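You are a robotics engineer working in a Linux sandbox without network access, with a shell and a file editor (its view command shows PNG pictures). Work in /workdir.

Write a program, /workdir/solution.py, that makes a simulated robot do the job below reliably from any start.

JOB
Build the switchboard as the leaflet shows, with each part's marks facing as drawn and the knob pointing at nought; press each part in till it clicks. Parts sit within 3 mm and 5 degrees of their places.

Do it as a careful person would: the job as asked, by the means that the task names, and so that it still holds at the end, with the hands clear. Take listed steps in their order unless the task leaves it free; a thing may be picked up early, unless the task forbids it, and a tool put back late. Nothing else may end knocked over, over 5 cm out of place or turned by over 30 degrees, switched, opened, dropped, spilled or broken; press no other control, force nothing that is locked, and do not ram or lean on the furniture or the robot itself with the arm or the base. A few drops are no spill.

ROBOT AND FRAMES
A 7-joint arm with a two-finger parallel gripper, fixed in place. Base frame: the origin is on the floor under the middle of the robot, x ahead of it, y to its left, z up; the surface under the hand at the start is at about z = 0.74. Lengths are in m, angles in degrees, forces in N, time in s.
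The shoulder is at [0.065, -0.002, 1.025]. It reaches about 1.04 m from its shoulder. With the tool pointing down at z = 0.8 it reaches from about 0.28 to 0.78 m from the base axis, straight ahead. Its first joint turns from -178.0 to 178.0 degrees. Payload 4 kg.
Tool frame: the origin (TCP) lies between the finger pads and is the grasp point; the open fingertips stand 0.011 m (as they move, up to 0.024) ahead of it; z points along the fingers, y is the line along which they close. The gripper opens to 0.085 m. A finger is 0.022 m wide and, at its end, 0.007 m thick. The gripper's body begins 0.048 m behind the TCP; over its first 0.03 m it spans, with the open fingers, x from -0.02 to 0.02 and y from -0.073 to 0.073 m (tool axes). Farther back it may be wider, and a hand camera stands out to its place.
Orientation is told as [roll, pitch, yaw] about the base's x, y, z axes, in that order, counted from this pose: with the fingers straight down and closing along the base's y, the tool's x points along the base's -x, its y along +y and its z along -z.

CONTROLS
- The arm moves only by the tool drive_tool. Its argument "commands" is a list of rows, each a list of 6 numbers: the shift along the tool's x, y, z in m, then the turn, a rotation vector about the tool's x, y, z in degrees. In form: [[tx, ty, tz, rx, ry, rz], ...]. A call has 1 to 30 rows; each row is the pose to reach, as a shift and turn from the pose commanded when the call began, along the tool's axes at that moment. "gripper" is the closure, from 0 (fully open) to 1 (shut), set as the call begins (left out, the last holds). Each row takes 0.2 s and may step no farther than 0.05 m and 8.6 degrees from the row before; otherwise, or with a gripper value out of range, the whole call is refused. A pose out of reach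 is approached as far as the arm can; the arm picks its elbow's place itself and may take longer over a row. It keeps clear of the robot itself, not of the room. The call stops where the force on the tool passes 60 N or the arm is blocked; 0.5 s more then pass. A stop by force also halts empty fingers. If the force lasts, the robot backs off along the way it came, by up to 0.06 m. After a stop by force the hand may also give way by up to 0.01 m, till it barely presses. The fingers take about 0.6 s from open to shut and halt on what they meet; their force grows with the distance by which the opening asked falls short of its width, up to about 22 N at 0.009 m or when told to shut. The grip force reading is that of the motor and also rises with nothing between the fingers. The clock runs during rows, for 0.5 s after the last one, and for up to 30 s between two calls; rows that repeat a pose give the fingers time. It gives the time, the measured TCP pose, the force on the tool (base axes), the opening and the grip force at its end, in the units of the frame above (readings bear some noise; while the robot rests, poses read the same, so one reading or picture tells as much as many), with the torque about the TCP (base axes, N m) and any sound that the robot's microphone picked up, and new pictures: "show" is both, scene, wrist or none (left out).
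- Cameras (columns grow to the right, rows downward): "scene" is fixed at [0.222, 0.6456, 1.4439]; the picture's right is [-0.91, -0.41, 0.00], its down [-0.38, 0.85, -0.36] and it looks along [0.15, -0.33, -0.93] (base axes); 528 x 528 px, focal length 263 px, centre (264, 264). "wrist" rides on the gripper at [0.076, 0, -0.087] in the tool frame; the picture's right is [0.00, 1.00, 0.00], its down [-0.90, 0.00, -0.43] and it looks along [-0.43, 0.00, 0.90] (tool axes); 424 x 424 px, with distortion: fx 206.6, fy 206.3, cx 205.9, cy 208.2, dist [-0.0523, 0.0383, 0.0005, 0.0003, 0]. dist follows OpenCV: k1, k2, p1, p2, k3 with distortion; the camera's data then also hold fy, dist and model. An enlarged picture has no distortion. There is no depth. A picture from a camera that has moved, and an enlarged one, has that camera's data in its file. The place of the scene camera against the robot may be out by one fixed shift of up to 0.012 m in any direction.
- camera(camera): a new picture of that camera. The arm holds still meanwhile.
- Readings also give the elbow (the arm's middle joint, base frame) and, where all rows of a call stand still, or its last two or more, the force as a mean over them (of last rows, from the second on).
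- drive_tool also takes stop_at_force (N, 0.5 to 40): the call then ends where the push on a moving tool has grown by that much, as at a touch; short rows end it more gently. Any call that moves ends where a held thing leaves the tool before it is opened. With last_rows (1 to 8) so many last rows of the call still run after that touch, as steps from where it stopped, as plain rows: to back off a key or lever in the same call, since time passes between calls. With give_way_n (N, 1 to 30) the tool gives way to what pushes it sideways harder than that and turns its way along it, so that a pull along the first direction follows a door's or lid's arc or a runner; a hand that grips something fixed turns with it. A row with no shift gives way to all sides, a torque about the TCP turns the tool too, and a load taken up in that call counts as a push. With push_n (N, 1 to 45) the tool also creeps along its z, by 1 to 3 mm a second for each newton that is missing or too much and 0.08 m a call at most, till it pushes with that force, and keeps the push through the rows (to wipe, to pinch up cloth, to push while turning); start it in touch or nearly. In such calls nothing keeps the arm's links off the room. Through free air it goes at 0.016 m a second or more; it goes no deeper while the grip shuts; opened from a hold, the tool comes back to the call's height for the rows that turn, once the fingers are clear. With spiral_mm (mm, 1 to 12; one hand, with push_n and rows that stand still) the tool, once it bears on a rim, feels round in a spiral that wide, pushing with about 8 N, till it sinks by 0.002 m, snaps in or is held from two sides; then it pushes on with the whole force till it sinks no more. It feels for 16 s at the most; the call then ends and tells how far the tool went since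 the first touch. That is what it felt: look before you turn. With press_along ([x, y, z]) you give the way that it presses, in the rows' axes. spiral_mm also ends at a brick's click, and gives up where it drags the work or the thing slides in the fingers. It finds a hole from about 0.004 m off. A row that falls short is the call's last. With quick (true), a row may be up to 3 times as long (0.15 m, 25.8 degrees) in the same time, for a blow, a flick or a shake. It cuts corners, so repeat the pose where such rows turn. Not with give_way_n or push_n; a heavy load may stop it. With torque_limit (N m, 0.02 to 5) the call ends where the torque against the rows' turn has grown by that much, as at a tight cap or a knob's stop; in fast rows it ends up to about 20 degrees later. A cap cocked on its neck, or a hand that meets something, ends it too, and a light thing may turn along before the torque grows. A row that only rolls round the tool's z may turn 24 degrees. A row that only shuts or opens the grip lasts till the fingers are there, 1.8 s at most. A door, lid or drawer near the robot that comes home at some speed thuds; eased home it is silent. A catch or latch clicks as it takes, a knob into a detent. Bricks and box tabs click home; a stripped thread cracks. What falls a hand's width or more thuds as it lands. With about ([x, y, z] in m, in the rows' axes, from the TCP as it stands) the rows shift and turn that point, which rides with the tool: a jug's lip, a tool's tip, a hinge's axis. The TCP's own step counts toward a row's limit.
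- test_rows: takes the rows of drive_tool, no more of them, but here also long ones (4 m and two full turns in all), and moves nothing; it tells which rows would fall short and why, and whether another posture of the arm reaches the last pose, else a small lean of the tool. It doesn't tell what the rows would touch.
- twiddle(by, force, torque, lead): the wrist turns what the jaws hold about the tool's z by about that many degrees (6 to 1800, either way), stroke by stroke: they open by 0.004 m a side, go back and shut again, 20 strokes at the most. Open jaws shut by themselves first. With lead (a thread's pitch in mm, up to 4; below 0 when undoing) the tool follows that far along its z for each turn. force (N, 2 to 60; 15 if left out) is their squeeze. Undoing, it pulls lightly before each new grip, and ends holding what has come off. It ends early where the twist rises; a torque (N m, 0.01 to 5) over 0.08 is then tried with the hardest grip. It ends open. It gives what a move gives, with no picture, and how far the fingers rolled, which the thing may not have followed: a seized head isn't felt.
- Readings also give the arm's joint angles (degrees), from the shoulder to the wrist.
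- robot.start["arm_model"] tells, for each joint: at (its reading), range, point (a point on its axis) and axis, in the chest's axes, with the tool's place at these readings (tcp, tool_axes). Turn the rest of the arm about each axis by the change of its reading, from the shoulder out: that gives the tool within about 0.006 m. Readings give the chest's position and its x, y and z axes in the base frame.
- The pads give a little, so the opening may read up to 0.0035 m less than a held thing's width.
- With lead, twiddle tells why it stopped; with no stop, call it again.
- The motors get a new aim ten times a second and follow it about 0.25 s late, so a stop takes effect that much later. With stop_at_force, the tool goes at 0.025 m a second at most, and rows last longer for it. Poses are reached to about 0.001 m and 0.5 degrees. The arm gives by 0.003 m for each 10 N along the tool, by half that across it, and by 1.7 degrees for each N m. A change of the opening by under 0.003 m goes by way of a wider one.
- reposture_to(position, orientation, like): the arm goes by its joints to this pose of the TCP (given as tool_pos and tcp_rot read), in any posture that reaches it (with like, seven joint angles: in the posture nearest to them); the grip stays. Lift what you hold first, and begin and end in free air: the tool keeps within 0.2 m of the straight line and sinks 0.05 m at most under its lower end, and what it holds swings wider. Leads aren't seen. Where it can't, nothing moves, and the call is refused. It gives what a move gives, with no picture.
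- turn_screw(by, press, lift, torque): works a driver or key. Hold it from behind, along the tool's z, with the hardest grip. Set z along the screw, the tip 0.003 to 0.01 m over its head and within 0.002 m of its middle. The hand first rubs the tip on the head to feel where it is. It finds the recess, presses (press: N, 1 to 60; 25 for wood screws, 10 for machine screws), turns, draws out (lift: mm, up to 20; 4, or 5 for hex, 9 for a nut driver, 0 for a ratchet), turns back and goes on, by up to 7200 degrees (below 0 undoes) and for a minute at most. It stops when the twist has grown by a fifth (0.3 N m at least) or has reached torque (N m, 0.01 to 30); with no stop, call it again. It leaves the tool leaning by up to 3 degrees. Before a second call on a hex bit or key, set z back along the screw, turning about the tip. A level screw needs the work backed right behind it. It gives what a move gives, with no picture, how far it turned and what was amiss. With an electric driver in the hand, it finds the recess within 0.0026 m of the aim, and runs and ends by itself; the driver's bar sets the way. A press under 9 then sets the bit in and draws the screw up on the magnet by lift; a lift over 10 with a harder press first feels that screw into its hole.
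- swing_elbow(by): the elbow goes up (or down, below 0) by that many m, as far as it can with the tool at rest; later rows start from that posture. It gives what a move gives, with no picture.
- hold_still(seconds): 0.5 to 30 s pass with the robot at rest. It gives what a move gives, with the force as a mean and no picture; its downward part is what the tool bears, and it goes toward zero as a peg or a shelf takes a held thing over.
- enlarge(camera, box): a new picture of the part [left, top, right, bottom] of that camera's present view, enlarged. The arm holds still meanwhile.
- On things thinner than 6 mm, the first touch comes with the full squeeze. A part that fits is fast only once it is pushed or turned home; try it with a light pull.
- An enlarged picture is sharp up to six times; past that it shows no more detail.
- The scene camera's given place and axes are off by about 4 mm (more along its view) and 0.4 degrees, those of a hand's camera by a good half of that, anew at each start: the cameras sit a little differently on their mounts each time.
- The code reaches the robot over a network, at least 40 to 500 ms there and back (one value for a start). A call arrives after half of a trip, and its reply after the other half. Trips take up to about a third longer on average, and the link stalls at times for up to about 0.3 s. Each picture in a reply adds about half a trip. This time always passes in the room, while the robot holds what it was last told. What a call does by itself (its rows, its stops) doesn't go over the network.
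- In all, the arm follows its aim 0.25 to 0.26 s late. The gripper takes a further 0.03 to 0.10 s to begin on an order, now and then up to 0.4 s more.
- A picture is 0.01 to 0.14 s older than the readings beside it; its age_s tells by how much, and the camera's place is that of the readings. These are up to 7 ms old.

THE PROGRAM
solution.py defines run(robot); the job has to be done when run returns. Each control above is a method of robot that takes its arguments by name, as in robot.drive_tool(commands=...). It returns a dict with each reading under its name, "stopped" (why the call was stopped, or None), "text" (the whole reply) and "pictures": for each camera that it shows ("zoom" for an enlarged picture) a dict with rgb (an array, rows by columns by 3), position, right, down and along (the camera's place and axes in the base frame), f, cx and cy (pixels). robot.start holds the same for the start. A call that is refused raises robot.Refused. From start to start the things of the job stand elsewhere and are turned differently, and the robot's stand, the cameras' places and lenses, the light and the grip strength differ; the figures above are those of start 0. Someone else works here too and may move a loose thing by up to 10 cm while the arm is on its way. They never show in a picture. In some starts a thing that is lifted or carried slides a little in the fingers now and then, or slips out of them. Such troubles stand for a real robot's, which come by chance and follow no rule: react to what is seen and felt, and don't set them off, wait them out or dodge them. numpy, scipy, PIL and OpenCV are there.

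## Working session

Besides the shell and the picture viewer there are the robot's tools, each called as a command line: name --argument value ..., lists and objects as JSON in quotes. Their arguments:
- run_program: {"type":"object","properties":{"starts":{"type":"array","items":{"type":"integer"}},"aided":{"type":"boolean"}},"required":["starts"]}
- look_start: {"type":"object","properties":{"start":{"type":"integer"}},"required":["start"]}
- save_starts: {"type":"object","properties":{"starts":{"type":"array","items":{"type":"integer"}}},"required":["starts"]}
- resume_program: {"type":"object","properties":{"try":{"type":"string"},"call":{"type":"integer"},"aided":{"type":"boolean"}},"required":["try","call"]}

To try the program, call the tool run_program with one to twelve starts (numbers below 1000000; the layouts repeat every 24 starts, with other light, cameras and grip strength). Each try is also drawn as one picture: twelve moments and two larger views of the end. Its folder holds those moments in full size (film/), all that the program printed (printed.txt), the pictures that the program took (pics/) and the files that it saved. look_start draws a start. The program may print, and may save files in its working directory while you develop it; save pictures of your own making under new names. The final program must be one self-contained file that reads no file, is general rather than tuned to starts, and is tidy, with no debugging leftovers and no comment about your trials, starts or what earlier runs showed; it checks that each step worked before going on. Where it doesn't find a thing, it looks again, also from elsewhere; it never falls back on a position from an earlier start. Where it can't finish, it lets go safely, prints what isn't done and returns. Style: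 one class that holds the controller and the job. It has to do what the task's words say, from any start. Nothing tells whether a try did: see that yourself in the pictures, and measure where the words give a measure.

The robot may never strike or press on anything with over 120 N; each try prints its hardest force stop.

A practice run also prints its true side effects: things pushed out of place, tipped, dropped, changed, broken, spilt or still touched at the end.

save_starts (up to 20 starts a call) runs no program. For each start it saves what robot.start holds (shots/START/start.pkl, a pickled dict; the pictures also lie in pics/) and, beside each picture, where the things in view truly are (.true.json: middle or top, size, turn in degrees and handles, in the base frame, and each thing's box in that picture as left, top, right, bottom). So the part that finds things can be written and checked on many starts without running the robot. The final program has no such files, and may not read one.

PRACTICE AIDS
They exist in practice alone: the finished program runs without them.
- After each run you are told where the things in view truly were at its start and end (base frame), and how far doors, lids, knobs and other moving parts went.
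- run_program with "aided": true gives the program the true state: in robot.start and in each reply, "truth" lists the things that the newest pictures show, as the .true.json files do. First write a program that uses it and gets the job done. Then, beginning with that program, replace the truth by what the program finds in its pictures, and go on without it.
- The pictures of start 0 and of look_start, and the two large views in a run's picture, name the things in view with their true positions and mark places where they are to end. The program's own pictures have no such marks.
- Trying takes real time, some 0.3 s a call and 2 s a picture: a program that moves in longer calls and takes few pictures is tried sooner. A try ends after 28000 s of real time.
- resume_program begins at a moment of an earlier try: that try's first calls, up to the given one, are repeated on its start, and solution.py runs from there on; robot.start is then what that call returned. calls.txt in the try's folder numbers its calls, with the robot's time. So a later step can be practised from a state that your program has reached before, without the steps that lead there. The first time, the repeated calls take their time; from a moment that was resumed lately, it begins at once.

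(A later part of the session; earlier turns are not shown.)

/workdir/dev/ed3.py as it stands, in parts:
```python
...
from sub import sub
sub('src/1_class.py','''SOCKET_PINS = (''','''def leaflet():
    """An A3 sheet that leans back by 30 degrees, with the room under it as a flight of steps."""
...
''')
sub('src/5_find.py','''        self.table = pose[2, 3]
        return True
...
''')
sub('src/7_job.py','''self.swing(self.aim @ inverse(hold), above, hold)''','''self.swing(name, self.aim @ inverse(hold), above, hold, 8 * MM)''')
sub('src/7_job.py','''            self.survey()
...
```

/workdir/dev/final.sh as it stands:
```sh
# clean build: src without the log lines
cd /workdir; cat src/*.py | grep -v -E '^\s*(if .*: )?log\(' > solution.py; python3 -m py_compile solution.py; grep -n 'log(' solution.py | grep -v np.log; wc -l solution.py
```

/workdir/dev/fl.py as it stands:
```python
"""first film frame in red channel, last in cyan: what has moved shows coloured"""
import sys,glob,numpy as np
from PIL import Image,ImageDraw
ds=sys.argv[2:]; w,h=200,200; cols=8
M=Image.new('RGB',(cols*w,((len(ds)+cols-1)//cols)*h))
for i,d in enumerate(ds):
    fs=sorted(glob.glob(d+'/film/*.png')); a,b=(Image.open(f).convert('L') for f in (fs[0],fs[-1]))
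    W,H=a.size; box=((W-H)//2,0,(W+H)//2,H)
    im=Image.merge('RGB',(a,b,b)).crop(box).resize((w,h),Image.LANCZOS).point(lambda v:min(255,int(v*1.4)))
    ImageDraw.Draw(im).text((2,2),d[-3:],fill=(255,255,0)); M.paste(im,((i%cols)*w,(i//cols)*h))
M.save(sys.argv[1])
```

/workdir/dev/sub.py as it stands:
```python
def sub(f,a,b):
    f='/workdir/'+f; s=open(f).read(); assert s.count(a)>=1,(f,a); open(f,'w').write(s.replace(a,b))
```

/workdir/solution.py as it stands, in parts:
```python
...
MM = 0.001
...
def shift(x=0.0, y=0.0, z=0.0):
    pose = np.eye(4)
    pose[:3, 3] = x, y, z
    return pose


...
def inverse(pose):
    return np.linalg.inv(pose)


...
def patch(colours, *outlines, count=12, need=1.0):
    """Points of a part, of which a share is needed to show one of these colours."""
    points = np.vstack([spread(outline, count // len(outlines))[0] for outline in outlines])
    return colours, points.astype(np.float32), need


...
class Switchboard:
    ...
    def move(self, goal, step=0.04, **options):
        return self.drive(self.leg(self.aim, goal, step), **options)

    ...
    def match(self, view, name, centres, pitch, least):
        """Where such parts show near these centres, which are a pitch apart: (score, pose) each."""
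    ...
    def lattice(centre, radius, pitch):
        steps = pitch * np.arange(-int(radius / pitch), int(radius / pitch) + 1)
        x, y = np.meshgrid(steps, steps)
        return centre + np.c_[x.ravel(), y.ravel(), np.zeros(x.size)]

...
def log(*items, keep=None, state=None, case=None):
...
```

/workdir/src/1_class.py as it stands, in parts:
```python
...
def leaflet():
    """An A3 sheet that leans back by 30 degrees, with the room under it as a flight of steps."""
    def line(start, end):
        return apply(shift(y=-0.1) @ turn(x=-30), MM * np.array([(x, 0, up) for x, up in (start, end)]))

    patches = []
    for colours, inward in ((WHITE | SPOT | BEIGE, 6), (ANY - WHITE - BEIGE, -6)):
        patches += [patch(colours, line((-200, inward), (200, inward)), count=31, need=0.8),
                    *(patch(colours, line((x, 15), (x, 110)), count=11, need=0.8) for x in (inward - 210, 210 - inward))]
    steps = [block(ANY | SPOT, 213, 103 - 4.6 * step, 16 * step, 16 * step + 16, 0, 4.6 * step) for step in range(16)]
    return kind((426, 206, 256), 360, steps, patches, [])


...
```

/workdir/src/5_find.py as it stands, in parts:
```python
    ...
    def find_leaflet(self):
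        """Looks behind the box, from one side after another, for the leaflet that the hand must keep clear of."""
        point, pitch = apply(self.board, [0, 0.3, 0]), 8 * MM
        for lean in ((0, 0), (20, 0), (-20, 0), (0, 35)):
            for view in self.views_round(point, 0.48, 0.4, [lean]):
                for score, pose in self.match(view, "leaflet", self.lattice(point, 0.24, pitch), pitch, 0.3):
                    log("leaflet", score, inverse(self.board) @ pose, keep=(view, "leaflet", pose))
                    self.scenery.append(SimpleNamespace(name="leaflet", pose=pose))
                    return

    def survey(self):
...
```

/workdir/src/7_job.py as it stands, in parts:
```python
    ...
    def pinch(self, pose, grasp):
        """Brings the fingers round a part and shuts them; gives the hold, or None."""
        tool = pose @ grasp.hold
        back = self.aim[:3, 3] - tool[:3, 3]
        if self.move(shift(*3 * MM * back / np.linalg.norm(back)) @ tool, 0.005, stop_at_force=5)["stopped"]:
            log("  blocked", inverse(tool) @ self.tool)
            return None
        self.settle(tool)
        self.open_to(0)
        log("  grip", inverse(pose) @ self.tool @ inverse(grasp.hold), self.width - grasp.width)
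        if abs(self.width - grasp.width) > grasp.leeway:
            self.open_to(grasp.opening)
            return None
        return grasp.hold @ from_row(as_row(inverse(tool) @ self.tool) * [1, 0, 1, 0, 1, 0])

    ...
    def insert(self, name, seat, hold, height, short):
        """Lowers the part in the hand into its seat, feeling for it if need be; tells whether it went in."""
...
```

View /workdir/dev/a.png

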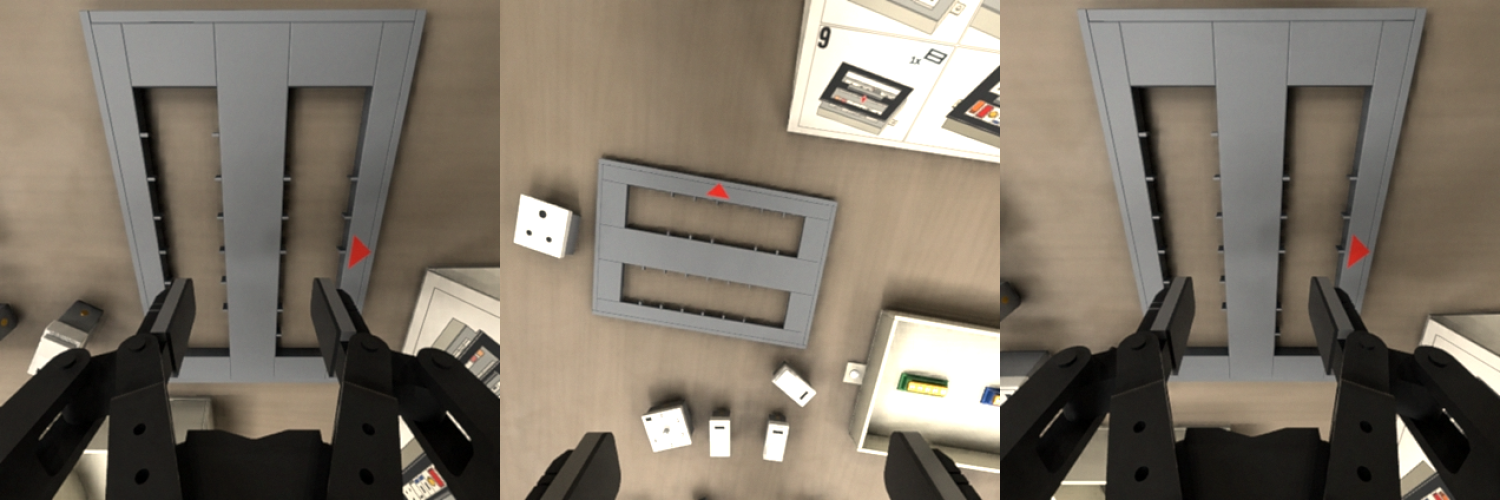

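```bash
cd /workdir; python3 - <<'EOF'
import sys; sys.path.insert(0,'dev')
from sub import sub
sub('src/7_job.py','''        if self.move(shift(*3 * MM * back / np.linalg.norm(back)) @ tool, 0.005, stop_at_force=5)["stopped"]:
            log("  blocked", inverse(tool) @ self.tool)
''','''        reply = self.move(shift(*3 * MM * back / np.linalg.norm(back)) @ tool, 0.005, stop_at_force=5)
        if reply["stopped"] or np.linalg.norm(reply["contact_force"]) > 7:
            log("  blocked", inverse(tool) @ self.tool, reply["contact_force"])
''')
EOF
sh dev/final.sh; python3 dev/lint.py | grep -v nodoc; awk 'length>120 {print FILENAME": "FNR": "length}' solution.py; python3 dev/lint.py | grep nodoc | head -40; grep -h -o 'press .*' runs/035_*/log.txt | python3 -c "
import sys,re,numpy as np
F=[np.linalg.norm(eval(re.findall(r'\[[^\]]*,[^\]]*\]',l)[0])) for l in sys.stdin if ',' in l]; print(len(F),np.percentile(F,[50,90,99,100]))"
```

```text
1634 solution.py
unused global _
unused global _
unused global _
unused method __init__
unused local find_leaflet {'score'}
[]
solution.py: 216: 121
nodoc __init__ 16
nodoc from_polar 2
nodoc move 1
nodoc rise 2
nodoc open_to 2
nodoc camera_pose 4
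nodoc project 2
nodoc lattice 3
nodoc overlap 1
nodoc is_near 1
nodoc forget 1
nodoc known_things 1
nodoc reaches 1
nodoc can_carry 3
nodoc close_look 2
197 [1.37477271 2.17485632 2.73092459 2.92745623]
```

```bash
cd /workdir; python3 - <<'EOF'
import sys; sys.path.insert(0,'dev')
from sub import sub
sub('src/5_find.py','''                for score, pose in self.match(view, "leaflet", self.lattice(point, 0.24, pitch), pitch, 0.3):
                    log("leaflet", score, inverse(self.board) @ pose, keep=(view, "leaflet", pose))
                    self.scenery.append(SimpleNamespace(name="leaflet", pose=pose))
                    return
''','''                hits = self.match(view, "leaflet", self.lattice(point, 0.24, pitch), pitch, 0.3)
                if hits:
                    log("leaflet", hits[0][0], inverse(self.board) @ hits[0][1])
                    self.scenery.append(SimpleNamespace(name="leaflet", pose=hits[0][1]))
                    return
''')
sub('src/1_class.py','''        patches += [patch(colours, line((-200, inward), (200, inward)), count=31, need=0.8),
                    *(patch(colours, line((x, 15), (x, 110)), count=11, need=0.8) for x in (inward - 210, 210 - inward))]
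''','''        side = 210 - inward
        patches += [patch(colours, line((-200, inward), (200, inward)), count=31, need=0.8),
                    *(patch(colours, line((x, 15), (x, 110)), count=11, need=0.8) for x in (-side, side))]
''')
EOF
sh dev/final.sh; python3 dev/lint.py | grep -v nodoc; awk 'length>120 {print FILENAME": "FNR": "length}' solution.py; grep -n -i -E 'trial|start [0-9]|run [0-9]|debug|todo|open\(|pickle' solution.py; cp solution.py dev/sol_036.py; rm -rf dev/src_036; cp -r src dev/src_036
```

```text
1636 solution.py
unused global _
unused global _
unused global _
unused method __init__
[]
```

run_program --starts '[158,159,160,161,162,163,164,165,166,167,168,169]'

```text
start 158: the program ran to its end; ended at 970 s after 582 calls; force stops 0; side effects: none; picture: runs/036_start158/film.png
truly, at the start (base frame, m): green earth terminal middle [0.786, -0.085, 0.748], turned 69.0 degrees; blue neutral terminal middle [0.815, 0.116, 0.748], turned -164.0 degrees; grid frame middle [0.794, 0.295, 0.745], turned -92.0 degrees; socket module middle [0.431, 0.031, 0.757], turned 164.0 degrees; rocker switch middle [0.666, 0.312, 0.759], turned -71.0 degrees; rocker switch middle [0.66, 0.237, 0.759], turned -84.0 degrees; fan regulator middle [0.67, 0.405, 0.762], turned 94.0 degrees; rocker switch middle [0.515, 0.1, 0.759], turned -88.0 degrees; rocker switch middle [0.332, 0.187, 0.759], turned -5.0 degrees; fuse module middle [0.5, 0.161, 0.757], turned -98.0 degrees; red indicator middle [0.41, -0.2, 0.759], turned 123.0 degrees; bell push middle [0.829, -0.205, 0.76], turned 143.0 degrees; usb module middle [0.439, -0.361, 0.757], turned 57.0 degrees; usb module middle [0.487, -0.296, 0.757], turned 87.0 degrees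; rocker switch middle [0.559, 0.265, 0.759], turned -92.0 degrees; socket module middle [0.615, -0.226, 0.757], turned -104.0 degrees
truly, at the end (base frame, m): grid frame middle [0.645, 0.0, 0.784], turned -90.0 degrees; socket module middle [0.608, -0.068, 0.781], turned -90.0 degrees; rocker switch middle [0.608, -0.034, 0.783], turned -90.0 degrees; rocker switch middle [0.683, -0.079, 0.783], turned -90.0 degrees; fan regulator middle [0.683, -0.022, 0.786], turned -90.0 degrees; rocker switch middle [0.682, 0.011, 0.783], turned -90.0 degrees; rocker switch middle [0.682, 0.034, 0.783], turned -90.0 degrees; fuse module middle [0.607, 0.079, 0.781], turned -90.0 degrees; red indicator middle [0.607, 0.056, 0.782], turned 90.0 degrees; bell push middle [0.607, 0.034, 0.783], turned 90.0 degrees; usb module middle [0.607, 0.011, 0.781], turned -90.0 degrees; usb module middle [0.608, -0.011, 0.781], turned -90.0 degrees; rocker switch middle [0.683, -0.056, 0.783], turned -90.0 degrees; socket module middle [0.682, 0.068, 0.781], turned -90.0 degrees; regulator knob middle [0.683, -0.022, 0.807], turned -91.0 degrees; fuse carrier middle [0.608, 0.079, 0.797], turned 90.0 degrees
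The switchboard is built.

start 159: the program ran to its end; ended at 919 s after 468 calls; force stops 0; side effects: none; picture: runs/036_start159/film.png
truly, at the start (base frame, m): green earth terminal middle [0.397, -0.239, 0.748], turned -95.0 degrees; blue neutral terminal middle [0.506, -0.242, 0.748], turned -53.0 degrees; grid frame middle [0.763, 0.23, 0.745], turned -97.0 degrees; socket module middle [0.57, 0.44, 0.757], turned -123.0 degrees; rocker switch middle [0.605, 0.238, 0.759], turned -79.0 degrees; rocker switch middle [0.615, 0.189, 0.759], turned -97.0 degrees; fan regulator middle [0.497, 0.027, 0.762], turned -63.0 degrees; rocker switch middle [0.526, 0.096, 0.759], turned -106.0 degrees; rocker switch middle [0.36, 0.12, 0.759], turned 59.0 degrees; fuse module middle [0.585, 0.316, 0.757], turned 140.0 degrees; red indicator middle [0.817, -0.067, 0.759], turned -7.0 degrees; bell push middle [0.771, 0.013, 0.76], turned -47.0 degrees; usb module middle [0.649, -0.349, 0.757], turned 14.0 degrees; usb module middle [0.465, -0.051, 0.757], turned -42.0 degrees; rocker switch middle [0.541, 0.177, 0.759], turned 90.0 degrees; socket module middle [0.549, -0.334, 0.757], turned 55.0 degrees
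truly, at the end (base frame, m): grid frame middle [0.645, -0.05, 0.784], turned -90.0 degrees; socket module middle [0.682, 0.018, 0.781], turned -90.0 degrees; rocker switch middle [0.608, -0.084, 0.783], turned -90.0 degrees; rocker switch middle [0.683, -0.129, 0.783], turned -89.0 degrees; fan regulator middle [0.683, -0.072, 0.786], turned -90.0 degrees; rocker switch middle [0.682, -0.039, 0.783], turned -90.0 degrees; rocker switch middle [0.682, -0.016, 0.783], turned -90.0 degrees; fuse module middle [0.607, 0.029, 0.781], turned 90.0 degrees; red indicator middle [0.607, 0.006, 0.782], turned -90.0 degrees; bell push middle [0.607, -0.016, 0.783], turned -90.0 degrees; usb module middle [0.607, -0.039, 0.781], turned -90.0 degrees; usb module middle [0.608, -0.061, 0.781], turned -90.0 degrees; rocker switch middle [0.683, -0.106, 0.783], turned -90.0 degrees; socket module middle [0.608, -0.118, 0.781], turned -90.0 degrees; regulator knob middle [0.683, -0.072, 0.807], turned -90.0 degrees; fuse carrier middle [0.607, 0.029, 0.797], turned 91.0 degrees
The switchboard is built.

start 160: the program ran to its end; ended at 1182 s after 588 calls; force stops 0; side effects: none; picture: runs/036_start160/film.png
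truly, at the start (base frame, m): green earth terminal middle [0.601, -0.328, 0.748], turned 114.0 degrees; blue neutral terminal middle [0.478, 0.028, 0.748], turned 165.0 degrees; grid frame middle [0.813, 0.226, 0.745], turned -93.0 degrees; socket module middle [0.542, 0.137, 0.757], turned -37.0 degrees; rocker switch middle [0.65, 0.238, 0.759], turned -93.0 degrees; rocker switch middle [0.645, 0.184, 0.759], turned -92.0 degrees; fan regulator middle [0.547, 0.426, 0.762], turned 54.0 degrees; rocker switch middle [0.617, 0.131, 0.759], turned -116.0 degrees; rocker switch middle [0.499, 0.247, 0.759], turned 39.0 degrees; fuse module middle [0.446, 0.204, 0.757], turned -179.0 degrees; red indicator middle [0.839, -0.122, 0.759], turned -143.0 degrees; bell push middle [0.387, -0.142, 0.76], turned -9.0 degrees; usb module middle [0.444, -0.173, 0.757], turned -15.0 degrees; usb module middle [0.545, -0.26, 0.757], turned 167.0 degrees; rocker switch middle [0.321, 0.051, 0.759], turned 34.0 degrees; socket module middle [0.502, -0.351, 0.757], turned -159.0 degrees
truly, at the end (base frame, m): grid frame middle [0.645, -0.05, 0.784], turned -90.0 degrees; socket module middle [0.607, -0.118, 0.781], turned -90.0 degrees; rocker switch middle [0.682, -0.129, 0.783], turned -90.0 degrees; rocker switch middle [0.682, -0.107, 0.783], turned -90.0 degrees; fan regulator middle [0.682, -0.073, 0.786], turned -90.0 degrees; rocker switch middle [0.682, -0.039, 0.783], turned -90.0 degrees; rocker switch middle [0.682, -0.017, 0.783], turned -90.0 degrees; fuse module middle [0.608, 0.029, 0.781], turned 90.0 degrees; red indicator middle [0.608, 0.006, 0.782], turned -90.0 degrees; bell push middle [0.607, -0.016, 0.783], turned 90.0 degrees; usb module middle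 [0.607, -0.061, 0.781], turned -90.0 degrees; usb module middle [0.607, -0.039, 0.781], turned -90.0 degrees; rocker switch middle [0.607, -0.084, 0.783], turned -90.0 degrees; socket module middle [0.683, 0.017, 0.781], turned -90.0 degrees; regulator knob middle [0.682, -0.073, 0.807], turned -90.0 degrees; fuse carrier middle [0.608, 0.029, 0.797], turned 90.0 degrees
The switchboard is built.

start 161: the program ran to its end; ended at 1082 s after 544 calls; force stops 0; side effects: none; picture: runs/036_start161/film.png
truly, at the start (base frame, m): green earth terminal middle [0.371, 0.015, 0.748], turned -71.0 degrees; blue neutral terminal middle [0.789, -0.022, 0.748], turned 112.0 degrees; grid frame middle [0.755, 0.33, 0.745], turned -92.0 degrees; socket module middle [0.439, 0.31, 0.757], turned -116.0 degrees; rocker switch middle [0.599, 0.285, 0.759], turned -119.0 degrees; rocker switch middle [0.537, 0.193, 0.759], turned -169.0 degrees; fan regulator middle [0.7, 0.16, 0.762], turned 96.0 degrees; rocker switch middle [0.628, 0.124, 0.759], turned 146.0 degrees; rocker switch middle [0.388, 0.171, 0.759], turned 23.0 degrees; fuse module middle [0.425, -0.104, 0.757], turned 1.0 degrees; red indicator middle [0.453, 0.025, 0.759], turned 46.0 degrees; bell push middle [0.651, -0.276, 0.76], turned -124.0 degrees; usb module middle [0.67, -0.337, 0.757], turned 175.0 degrees; usb module middle [0.545, -0.481, 0.757], turned 69.0 degrees; rocker switch middle [0.411, 0.089, 0.759], turned -46.0 degrees; socket module middle [0.456, -0.21, 0.757], turned 57.0 degrees
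truly, at the end (base frame, m): grid frame middle [0.645, -0.05, 0.784], turned -90.0 degrees; socket module middle [0.607, -0.118, 0.781], turned -90.0 degrees; rocker switch middle [0.607, -0.084, 0.783], turned -90.0 degrees; rocker switch middle [0.682, -0.107, 0.783], turned -90.0 degrees; fan regulator middle [0.682, -0.073, 0.786], turned -90.0 degrees; rocker switch middle [0.682, -0.129, 0.783], turned -90.0 degrees; rocker switch middle [0.682, -0.039, 0.783], turned -90.0 degrees; fuse module middle [0.608, 0.029, 0.781], turned 90.0 degrees; red indicator middle [0.608, 0.006, 0.782], turned 90.0 degrees; bell push middle [0.607, -0.016, 0.783], turned -90.0 degrees; usb module middle [0.607, -0.039, 0.781], turned -90.0 degrees; usb module middle [0.607, -0.061, 0.781], turned -90.0 degrees; rocker switch middle [0.682, -0.017, 0.783], turned -90.0 degrees; socket module middle [0.683, 0.017, 0.781], turned -90.0 degrees; regulator knob middle [0.682, -0.073, 0.807], turned -89.0 degrees; fuse carrier middle [0.608, 0.029, 0.797], turned 90.0 degrees
The switchboard is built.

start 162: the program ran to its end; ended at 972 s after 540 calls; force stops 0; side effects: none; picture: runs/036_start162/film.png
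truly, at the start (base frame, m): green earth terminal middle [0.377, 0.44, 0.748], turned 144.0 degrees; blue neutral terminal middle [0.675, 0.235, 0.748], turned -97.0 degrees; grid frame middle [0.503, 0.674, 0.745], turned -66.0 degrees; socket module middle [0.268, 0.604, 0.757], turned -106.0 degrees; rocker switch middle [0.361, 0.549, 0.759], turned -71.0 degrees; rocker switch middle [0.42, 0.541, 0.759], turned 137.0 degrees; fan regulator middle [0.225, 0.49, 0.762], turned 151.0 degrees; rocker switch middle [0.437, 0.497, 0.759], turned -43.0 degrees; rocker switch middle [0.296, 0.465, 0.759], turned -144.0 degrees; fuse module middle [0.47, 0.288, 0.757], turned 64.0 degrees; red indicator middle [0.495, 0.212, 0.759], turned 93.0 degrees; bell push middle [0.722, 0.308, 0.76], turned -155.0 degrees; usb module middle [0.539, 0.153, 0.757], turned 50.0 degrees; usb module middle [0.549, 0.258, 0.757], turned -178.0 degrees; rocker switch middle [0.382, 0.278, 0.759], turned 50.0 degrees; socket module middle [0.779, 0.235, 0.757], turned -88.0 degrees
truly, at the end (base frame, m): grid frame middle [0.597, 0.385, 0.784], turned -45.0 degrees; socket module middle [0.576, 0.46, 0.781], turned -45.0 degrees; rocker switch middle [0.68, 0.356, 0.783], turned -45.0 degrees; rocker switch middle [0.595, 0.335, 0.783], turned -45.0 degrees; fan regulator middle [0.64, 0.396, 0.786], turned -45.0 degrees; rocker switch middle [0.664, 0.372, 0.783], turned -45.0 degrees; rocker switch middle [0.616, 0.42, 0.783], turned -45.0 degrees; fuse module middle [0.515, 0.415, 0.781], turned 135.0 degrees; red indicator middle [0.531, 0.399, 0.782], turned 135.0 degrees; bell push middle [0.547, 0.383, 0.783], turned -45.0 degrees; usb module middle [0.579, 0.351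, 0.781], turned -45.0 degrees; usb module middle [0.563, 0.367, 0.781], turned -45.0 degrees; rocker switch middle [0.6, 0.436, 0.783], turned -45.0 degrees; socket module middle [0.619, 0.311, 0.781], turned -45.0 degrees; regulator knob middle [0.64, 0.396, 0.807], turned -45.0 degrees; fuse carrier middle [0.516, 0.415, 0.797], turned -45.0 degrees
The switchboard is built.

start 163: the program ran to its end; ended at 1200 s after 667 calls; force stops 0; side effects: none; picture: runs/036_start163/film.png
truly, at the start (base frame, m): green earth terminal middle [0.459, -0.102, 0.748], turned -32.0 degrees; blue neutral terminal middle [0.802, -0.208, 0.748], turned 54.0 degrees; grid frame middle [0.858, 0.265, 0.745], turned -90.0 degrees; socket module middle [0.553, 0.062, 0.757], turned -63.0 degrees; rocker switch middle [0.676, 0.213, 0.759], turned -82.0 degrees; rocker switch middle [0.662, 0.155, 0.759], turned -73.0 degrees; fan regulator middle [0.476, 0.083, 0.762], turned -42.0 degrees; rocker switch middle [0.748, 0.077, 0.759], turned -107.0 degrees; rocker switch middle [0.6, 0.204, 0.759], turned -85.0 degrees; fuse module middle [0.846, -0.023, 0.757], turned -45.0 degrees; red indicator middle [0.486, -0.183, 0.759], turned 165.0 degrees; bell push middle [0.715, -0.265, 0.76], turned -125.0 degrees; usb module middle [0.518, -0.259, 0.757], turned -52.0 degrees; usb module middle [0.555, -0.385, 0.757], turned -171.0 degrees; rocker switch middle [0.343, 0.105, 0.759], turned 93.0 degrees; socket module middle [0.356, -0.278, 0.757], turned -148.0 degrees
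truly, at the end (base frame, m): grid frame middle [0.645, -0.1, 0.784], turned -90.0 degrees; socket module middle [0.607, -0.167, 0.781], turned -90.0 degrees; rocker switch middle [0.682, -0.179, 0.783], turned -90.0 degrees; rocker switch middle [0.682, -0.156, 0.783], turned -90.0 degrees; fan regulator middle [0.682, -0.123, 0.786], turned -90.0 degrees; rocker switch middle [0.607, -0.134, 0.783], turned -90.0 degrees; rocker switch middle [0.683, -0.089, 0.783], turned -90.0 degrees; fuse module middle [0.608, -0.021, 0.781], turned -90.0 degrees; red indicator middle [0.608, -0.044, 0.782], turned -89.0 degrees; bell push middle [0.608, -0.066, 0.783], turned -90.0 degrees; usb module middle [0.607, -0.111, 0.781], turned -90.0 degrees; usb module middle [0.608, -0.089, 0.781], turned -90.0 degrees; rocker switch middle [0.683, -0.066, 0.783], turned -90.0 degrees; socket module middle [0.683, -0.033, 0.781], turned -90.0 degrees; regulator knob middle [0.682, -0.123, 0.807], turned -89.0 degrees; fuse carrier middle [0.608, -0.021, 0.797], turned 90.0 degrees
The switchboard is built.

start 164: the program ran to its end; ended at 1109 s after 570 calls; force stops 0; side effects: none; picture: runs/036_start164/film.png
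truly, at the start (base frame, m): green earth terminal middle [0.409, 0.25, 0.748], turned -152.0 degrees; blue neutral terminal middle [0.71, 0.244, 0.748], turned 45.0 degrees; grid frame middle [0.522, 0.685, 0.745], turned 133.0 degrees; socket module middle [0.217, 0.67, 0.757], turned -9.0 degrees; rocker switch middle [0.395, 0.623, 0.759], turned -57.0 degrees; rocker switch middle [0.453, 0.542, 0.759], turned -47.0 degrees; fan regulator middle [0.287, 0.499, 0.762], turned -146.0 degrees; rocker switch middle [0.405, 0.501, 0.759], turned -120.0 degrees; rocker switch middle [0.314, 0.566, 0.759], turned 52.0 degrees; fuse module middle [0.345, 0.291, 0.757], turned -76.0 degrees; red indicator middle [0.43, 0.376, 0.759], turned 27.0 degrees; bell push middle [0.709, 0.107, 0.76], turned 133.0 degrees; usb module middle [0.767, 0.517, 0.757], turned -55.0 degrees; usb module middle [0.499, 0.311, 0.757], turned 70.0 degrees; rocker switch middle [0.312, 0.419, 0.759], turned 12.0 degrees; socket module middle [0.495, 0.206, 0.757], turned 76.0 degrees
truly, at the end (base frame, m): grid frame middle [0.597, 0.385, 0.784], turned -45.0 degrees; socket module middle [0.576, 0.46, 0.781], turned -45.0 degrees; rocker switch middle [0.68, 0.356, 0.783], turned -45.0 degrees; rocker switch middle [0.664, 0.372, 0.783], turned -45.0 degrees; fan regulator middle [0.64, 0.396, 0.786], turned -45.0 degrees; rocker switch middle [0.6, 0.436, 0.783], turned -45.0 degrees; rocker switch middle [0.616, 0.42, 0.783], turned -45.0 degrees; fuse module middle [0.515, 0.415, 0.781], turned -45.0 degrees; red indicator middle [0.531, 0.399, 0.782], turned -45.0 degrees; bell push middle [0.547, 0.383, 0.783], turned 135.0 degrees; usb module middle [0.563, 0.367, 0.781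], turned -44.0 degrees; usb module middle [0.579, 0.351, 0.781], turned -45.0 degrees; rocker switch middle [0.595, 0.335, 0.783], turned -45.0 degrees; socket module middle [0.619, 0.311, 0.781], turned -45.0 degrees; regulator knob middle [0.64, 0.396, 0.807], turned -44.0 degrees; fuse carrier middle [0.516, 0.415, 0.797], turned 135.0 degrees
The switchboard is built.

start 165: the program ran to its end; ended at 1314 s after 714 calls; force stops 0; side effects: none; picture: runs/036_start165/film.png
truly, at the start (base frame, m): green earth terminal middle [0.651, -0.302, 0.748], turned -64.0 degrees; blue neutral terminal middle [0.509, 0.142, 0.748], turned 94.0 degrees; grid frame middle [0.803, 0.25, 0.745], turned -77.0 degrees; socket module middle [0.617, 0.397, 0.757], turned -118.0 degrees; rocker switch middle [0.653, 0.275, 0.759], turned -69.0 degrees; rocker switch middle [0.565, 0.179, 0.759], turned -92.0 degrees; fan regulator middle [0.489, 0.065, 0.762], turned -97.0 degrees; rocker switch middle [0.595, 0.121, 0.759], turned -156.0 degrees; rocker switch middle [0.452, 0.243, 0.759], turned 138.0 degrees; fuse module middle [0.82, 0.021, 0.757], turned 100.0 degrees; red indicator middle [0.515, -0.188, 0.759], turned 75.0 degrees; bell push middle [0.588, -0.397, 0.76], turned 61.0 degrees; usb module middle [0.467, -0.053, 0.757], turned 99.0 degrees; usb module middle [0.617, -0.245, 0.757], turned 79.0 degrees; rocker switch middle [0.411, 0.111, 0.759], turned -35.0 degrees; socket module middle [0.541, -0.263, 0.757], turned -130.0 degrees
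truly, at the end (base frame, m): grid frame middle [0.645, -0.05, 0.784], turned -90.0 degrees; socket module middle [0.607, -0.118, 0.781], turned -90.0 degrees; rocker switch middle [0.607, -0.084, 0.783], turned -90.0 degrees; rocker switch middle [0.682, -0.107, 0.783], turned -90.0 degrees; fan regulator middle [0.682, -0.073, 0.786], turned -90.0 degrees; rocker switch middle [0.682, -0.129, 0.783], turned -90.0 degrees; rocker switch middle [0.682, -0.039, 0.783], turned -90.0 degrees; fuse module middle [0.608, 0.029, 0.781], turned 90.0 degrees; red indicator middle [0.608, 0.006, 0.782], turned 90.0 degrees; bell push middle [0.607, -0.016, 0.783], turned 90.0 degrees; usb module middle [0.607, -0.061, 0.781], turned -90.0 degrees; usb module middle [0.607, -0.039, 0.781], turned -90.0 degrees; rocker switch middle [0.682, -0.017, 0.783], turned -90.0 degrees; socket module middle [0.683, 0.017, 0.781], turned -90.0 degrees; regulator knob middle [0.682, -0.073, 0.807], turned -89.0 degrees; fuse carrier middle [0.608, 0.028, 0.797], turned 90.0 degrees
The switchboard is built.

start 166: the program ran to its end; ended at 972 s after 567 calls; force stops 0; side effects: none; picture: runs/036_start166/film.png
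truly, at the start (base frame, m): green earth terminal middle [0.336, 0.508, 0.748], turned 70.0 degrees; blue neutral terminal middle [0.461, 0.346, 0.748], turned -17.0 degrees; grid frame middle [0.407, 0.741, 0.745], turned -41.0 degrees; socket module middle [0.104, 0.579, 0.757], turned -6.0 degrees; rocker switch middle [0.278, 0.688, 0.759], turned -62.0 degrees; rocker switch middle [0.313, 0.64, 0.759], turned -37.0 degrees; fan regulator middle [0.183, 0.72, 0.762], turned 119.0 degrees; rocker switch middle [0.359, 0.599, 0.759], turned 128.0 degrees; rocker switch middle [0.182, 0.415, 0.759], turned -102.0 degrees; fuse module middle [0.168, 0.549, 0.757], turned -21.0 degrees; red indicator middle [0.651, 0.569, 0.759], turned -166.0 degrees; bell push middle [0.351, 0.373, 0.76], turned 98.0 degrees; usb module middle [0.523, 0.14, 0.757], turned -106.0 degrees; usb module middle [0.645, 0.313, 0.757], turned 95.0 degrees; rocker switch middle [0.245, 0.483, 0.759], turned -36.0 degrees; socket module middle [0.788, 0.106, 0.757], turned 35.0 degrees
truly, at the end (base frame, m): grid frame middle [0.527, 0.456, 0.784], turned -45.0 degrees; socket module middle [0.505, 0.53, 0.781], turned -45.0 degrees; rocker switch middle [0.524, 0.406, 0.783], turned -45.0 degrees; rocker switch middle [0.609, 0.427, 0.783], turned -45.0 degrees; fan regulator middle [0.569, 0.467, 0.786], turned -45.0 degrees; rocker switch middle [0.593, 0.443, 0.783], turned -44.0 degrees; rocker switch middle [0.529, 0.507, 0.783], turned -45.0 degrees; fuse module middle [0.444, 0.485, 0.781], turned -45.0 degrees; red indicator middle [0.46, 0.469, 0.782], turned 135.0 degrees; bell push middle [0.476, 0.453, 0.783], turned 135.0 degrees; usb module middle [0.508, 0.422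, 0.781], turned -45.0 degrees; usb module middle [0.492, 0.438, 0.781], turned -45.0 degrees; rocker switch middle [0.545, 0.491, 0.783], turned -45.0 degrees; socket module middle [0.548, 0.382, 0.781], turned -45.0 degrees; regulator knob middle [0.569, 0.467, 0.807], turned -44.0 degrees; fuse carrier middle [0.445, 0.486, 0.797], turned 136.0 degrees
The switchboard is built.

start 167: the program ran to its end; ended at 1029 s after 520 calls; force stops 0; side effects: none; picture: runs/036_start167/film.png
truly, at the start (base frame, m): green earth terminal middle [0.548, 0.096, 0.748], turned -9.0 degrees; blue neutral terminal middle [0.806, -0.1, 0.748], turned -20.0 degrees; grid frame middle [0.874, 0.242, 0.745], turned -106.0 degrees; socket module middle [0.714, 0.12, 0.757], turned 102.0 degrees; rocker switch middle [0.728, 0.191, 0.759], turned -89.0 degrees; rocker switch middle [0.622, 0.157, 0.759], turned 155.0 degrees; fan regulator middle [0.482, 0.061, 0.762], turned 102.0 degrees; rocker switch middle [0.746, 0.042, 0.759], turned 52.0 degrees; rocker switch middle [0.519, 0.229, 0.759], turned -68.0 degrees; fuse module middle [0.522, -0.064, 0.757], turned 171.0 degrees; red indicator middle [0.42, -0.153, 0.759], turned 134.0 degrees; bell push middle [0.774, -0.154, 0.76], turned -78.0 degrees; usb module middle [0.628, -0.41, 0.757], turned -10.0 degrees; usb module middle [0.451, -0.476, 0.757], turned 158.0 degrees; rocker switch middle [0.642, 0.092, 0.759], turned -79.0 degrees; socket module middle [0.527, -0.281, 0.757], turned -111.0 degrees
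truly, at the end (base frame, m): grid frame middle [0.645, -0.1, 0.784], turned -90.0 degrees; socket module middle [0.607, -0.168, 0.781], turned -90.0 degrees; rocker switch middle [0.682, -0.179, 0.783], turned -90.0 degrees; rocker switch middle [0.682, -0.067, 0.783], turned -90.0 degrees; fan regulator middle [0.682, -0.123, 0.786], turned -90.0 degrees; rocker switch middle [0.682, -0.157, 0.783], turned -90.0 degrees; rocker switch middle [0.607, -0.134, 0.783], turned -90.0 degrees; fuse module middle [0.608, -0.021, 0.781], turned 89.0 degrees; red indicator middle [0.608, -0.044, 0.782], turned 90.0 degrees; bell push middle [0.607, -0.066, 0.783], turned -90.0 degrees; usb module middle [0.607, -0.089, 0.781], turned -90.0 degrees; usb module middle [0.607, -0.111, 0.781], turned -90.0 degrees; rocker switch middle [0.682, -0.089, 0.783], turned -90.0 degrees; socket module middle [0.683, -0.033, 0.781], turned -90.0 degrees; regulator knob middle [0.682, -0.123, 0.807], turned -91.0 degrees; fuse carrier middle [0.608, -0.021, 0.797], turned -90.0 degrees
The switchboard is built.

start 168: the program ran to its end; ended at 1259 s after 596 calls; force stops 0; side effects: none; picture: runs/036_start168/film.png
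truly, at the start (base frame, m): green earth terminal middle [0.252, 0.391, 0.748], turned 124.0 degrees; blue neutral terminal middle [0.428, 0.273, 0.748], turned 122.0 degrees; grid frame middle [0.439, 0.744, 0.745], turned -47.0 degrees; socket module middle [0.197, 0.538, 0.757], turned -169.0 degrees; rocker switch middle [0.342, 0.659, 0.759], turned -26.0 degrees; rocker switch middle [0.327, 0.544, 0.759], turned -78.0 degrees; fan regulator middle [0.391, 0.395, 0.762], turned -156.0 degrees; rocker switch middle [0.373, 0.497, 0.759], turned 103.0 degrees; rocker switch middle [0.244, 0.606, 0.759], turned 77.0 degrees; fuse module middle [0.509, 0.266, 0.757], turned 25.0 degrees; red indicator middle [0.59, 0.204, 0.759], turned 175.0 degrees; bell push middle [0.685, 0.487, 0.76], turned -49.0 degrees; usb module middle [0.655, 0.057, 0.757], turned 144.0 degrees; usb module middle [0.742, 0.472, 0.757], turned -13.0 degrees; rocker switch middle [0.265, 0.474, 0.759], turned 102.0 degrees; socket module middle [0.792, 0.135, 0.757], turned -103.0 degrees
truly, at the end (base frame, m): grid frame middle [0.562, 0.421, 0.784], turned -45.0 degrees; socket module middle [0.541, 0.495, 0.781], turned -45.0 degrees; rocker switch middle [0.559, 0.37, 0.783], turned -45.0 degrees; rocker switch middle [0.628, 0.407, 0.783], turned -45.0 degrees; fan regulator middle [0.605, 0.431, 0.786], turned -45.0 degrees; rocker switch middle [0.581, 0.455, 0.783], turned -45.0 degrees; rocker switch middle [0.644, 0.392, 0.783], turned -45.0 degrees; fuse module middle [0.48, 0.45, 0.781], turned -45.0 degrees; red indicator middle [0.496, 0.434, 0.782], turned 135.0 degrees; bell push middle [0.512, 0.418, 0.783], turned -45.0 degrees; usb module middle [0.543, 0.386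, 0.781], turned -45.0 degrees; usb module middle [0.528, 0.402, 0.781], turned -45.0 degrees; rocker switch middle [0.565, 0.471, 0.783], turned -45.0 degrees; socket module middle [0.583, 0.347, 0.781], turned -45.0 degrees; regulator knob middle [0.605, 0.431, 0.807], turned -44.0 degrees; fuse carrier middle [0.48, 0.451, 0.797], turned 135.0 degrees
The switchboard is built.

start 169: the program ran to its end; ended at 851 s after 510 calls; force stops 0; side effects: none; picture: runs/036_start169/film.png
truly, at the start (base frame, m): green earth terminal middle [0.534, -0.344, 0.748], turned 173.0 degrees; blue neutral terminal middle [0.666, -0.242, 0.748], turned -117.0 degrees; grid frame middle [0.77, 0.205, 0.745], turned -96.0 degrees; socket module middle [0.434, 0.321, 0.757], turned 17.0 degrees; rocker switch middle [0.641, 0.261, 0.759], turned -43.0 degrees; rocker switch middle [0.571, 0.166, 0.759], turned -60.0 degrees; fan regulator middle [0.545, 0.33, 0.762], turned -94.0 degrees; rocker switch middle [0.643, 0.115, 0.759], turned 136.0 degrees; rocker switch middle [0.398, 0.156, 0.759], turned 107.0 degrees; fuse module middle [0.632, 0.363, 0.757], turned 14.0 degrees; red indicator middle [0.473, 0.053, 0.759], turned 161.0 degrees; bell push middle [0.615, -0.232, 0.76], turned -165.0 degrees; usb module middle [0.628, -0.313, 0.757], turned 176.0 degrees; usb module middle [0.464, -0.257, 0.757], turned 35.0 degrees; rocker switch middle [0.503, 0.178, 0.759], turned 31.0 degrees; socket module middle [0.854, -0.069, 0.757], turned 4.0 degrees
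truly, at the end (base frame, m): grid frame middle [0.645, -0.05, 0.784], turned -90.0 degrees; socket module middle [0.682, 0.017, 0.781], turned -90.0 degrees; rocker switch middle [0.607, -0.084, 0.783], turned -90.0 degrees; rocker switch middle [0.682, -0.107, 0.783], turned -90.0 degrees; fan regulator middle [0.682, -0.073, 0.786], turned -90.0 degrees; rocker switch middle [0.682, -0.129, 0.783], turned -90.0 degrees; rocker switch middle [0.682, -0.017, 0.783], turned -90.0 degrees; fuse module middle [0.608, 0.028, 0.781], turned -90.0 degrees; red indicator middle [0.607, 0.006, 0.782], turned 90.0 degrees; bell push middle [0.607, -0.017, 0.783], turned -90.0 degrees; usb module middle [0.607, -0.039, 0.781], turned -90.0 degrees; usb module middle [0.607, -0.062, 0.781], turned -90.0 degrees; rocker switch middle [0.682, -0.039, 0.783], turned -90.0 degrees; socket module middle [0.607, -0.118, 0.781], turned -90.0 degrees; regulator knob middle [0.682, -0.073, 0.807], turned -89.0 degrees; fuse carrier middle [0.608, 0.028, 0.797], turned 89.0 degrees
The switchboard is built.
```

```bash
cd /workdir; cmp solution.py dev/sol_036.py && echo same; cat dev/ev.py dev/ev2.py dev/mm.py; python3 dev/fl.py dev/a.png runs/036_*; python3 dev/mm.py dev/b.png 4 400 $(for d in runs/036_*; do ls $d/pics/*zoom.png | sort -V | tail -1; done)
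```

```text
same
"""Clean runs: the sequence of calls per try, split at pictures; flags searches (3+ picture stops in a row with no grip)."""
import sys,re,glob
for d in sys.argv[1:]:
    calls=[l.split() for l in open(d+'/calls.txt')]
    s=''.join({'drive_tool':'d','reposture_to':'r','enlarge':'E','hold_still':'h'}.get(c[3],'?') for c in calls)
    runs=[(m.start(),m.group().count('E')) for m in re.finditer(r'(?:d{1,3}rd?E){4,}',s)]
    print(d[-3:],[(a+1,n) for a,n in runs][1:])
import sys,glob,re
from PIL import Image,ImageDraw
rows=[]
for a in sys.argv[2:]:
    st,call=a.split(':'); d=glob.glob('runs/03[34]_start'+st)[0]
    calls=[l.split() for l in open(d+'/calls.txt')]
    k=sum(c[3]=='enlarge' for c in calls[:int(call)])
    fs=sorted(glob.glob(d+'/pics/*zoom.png'),key=lambda f:int(f.split('/')[-1].split('_')[0]))
    rows.append((st,fs[max(k-3,0):k+9]))
sz=145; M=Image.new('RGB',(12*sz,len(rows)*sz))
for r,(st,fs) in enumerate(rows):
    for i,f in enumerate(fs):
        im=Image.open(f).convert('RGB').resize((sz,sz),Image.LANCZOS); ImageDraw.Draw(im).text((2,2),st+' '+f.split('/')[-1][:3],fill=(255,255,0)); M.paste(im,(i*sz,r*sz))
M.save(sys.argv[1])
import sys,glob,numpy as np
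from PIL import Image,ImageDraw
out=sys.argv[1]; cols=int(sys.argv[2]); sz=int(sys.argv[3]); fs=sys.argv[4:]
rows=(len(fs)+cols-1)//cols
M=Image.new('RGB',(cols*sz,rows*sz))
for i,f in enumerate(fs):
    im=Image.open(f).convert('RGB'); k=sz/max(im.size); im=im.resize((int(im.size[0]*k),int(im.size[1]*k)),Image.LANCZOS)
    ImageDraw.Draw(im).text((2,2),f.split('/')[-1][:-4],fill=(255,255,0))
    M.paste(im,((i%cols)*sz,(i//cols)*sz))
M.save(out)
```

View /workdir/dev/a.png

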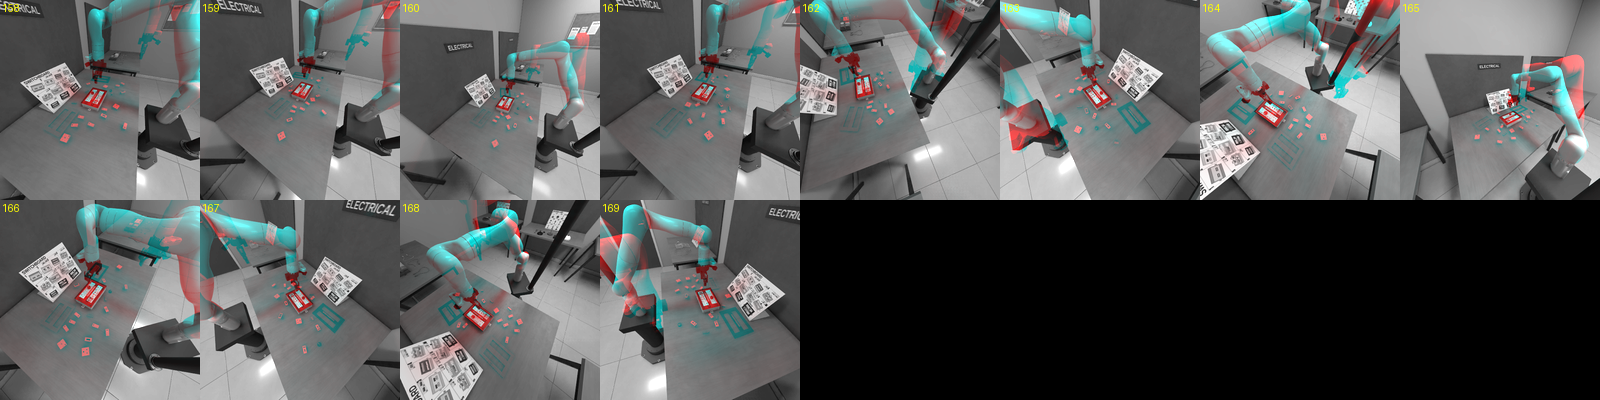

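View /workdir/dev/b.png

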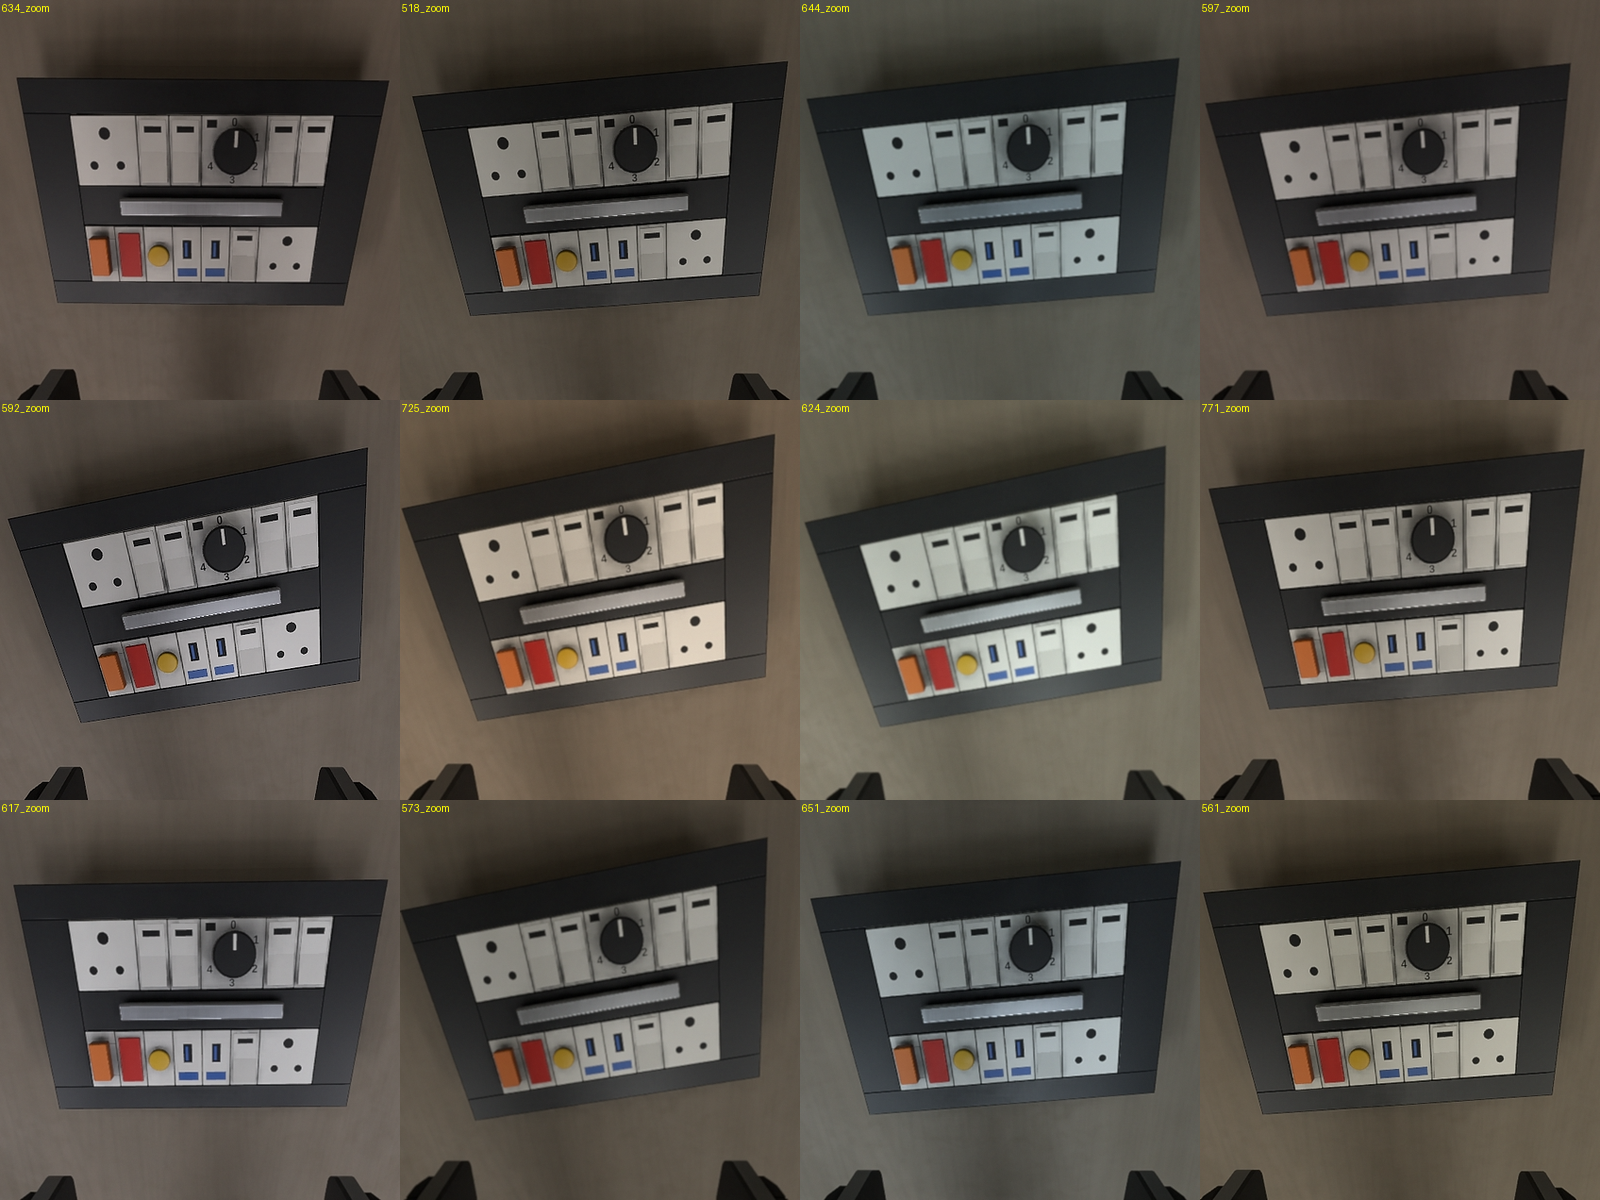

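```bash
cd /workdir; python3 dev/ev.py runs/036_*; for d in runs/036_*; do echo ${d: -3} $(grep -c hold_still $d/calls.txt) $(grep -n hold_still $d/calls.txt | cut -d: -f1 | tr '\n' ' '); done; ls runs/036_start165
```

```text
158 []
159 []
160 [(450, 4)]
161 [(421, 4)]
162 []
163 [(484, 6), (509, 7)]
164 [(365, 4)]
165 [(362, 31), (557, 8)]
166 []
167 []
168 []
169 []
158 5 80 138 179 425 552
159 1 438
160 7 109 163 321 404 475 535 558
161 4 80 133 446 514
162 4 117 198 383 510
163 7 105 158 445 483 544 593 637
164 5 122 283 320 363 540
165 7 121 361 474 538 556 596 684
166 5 109 385 403 471 537
167 3 80 141 490
168 6 108 188 328 394 438 566
169 3 168 414 480
calls.txt
film
film.png
pics
printed.txt
solution.py
```

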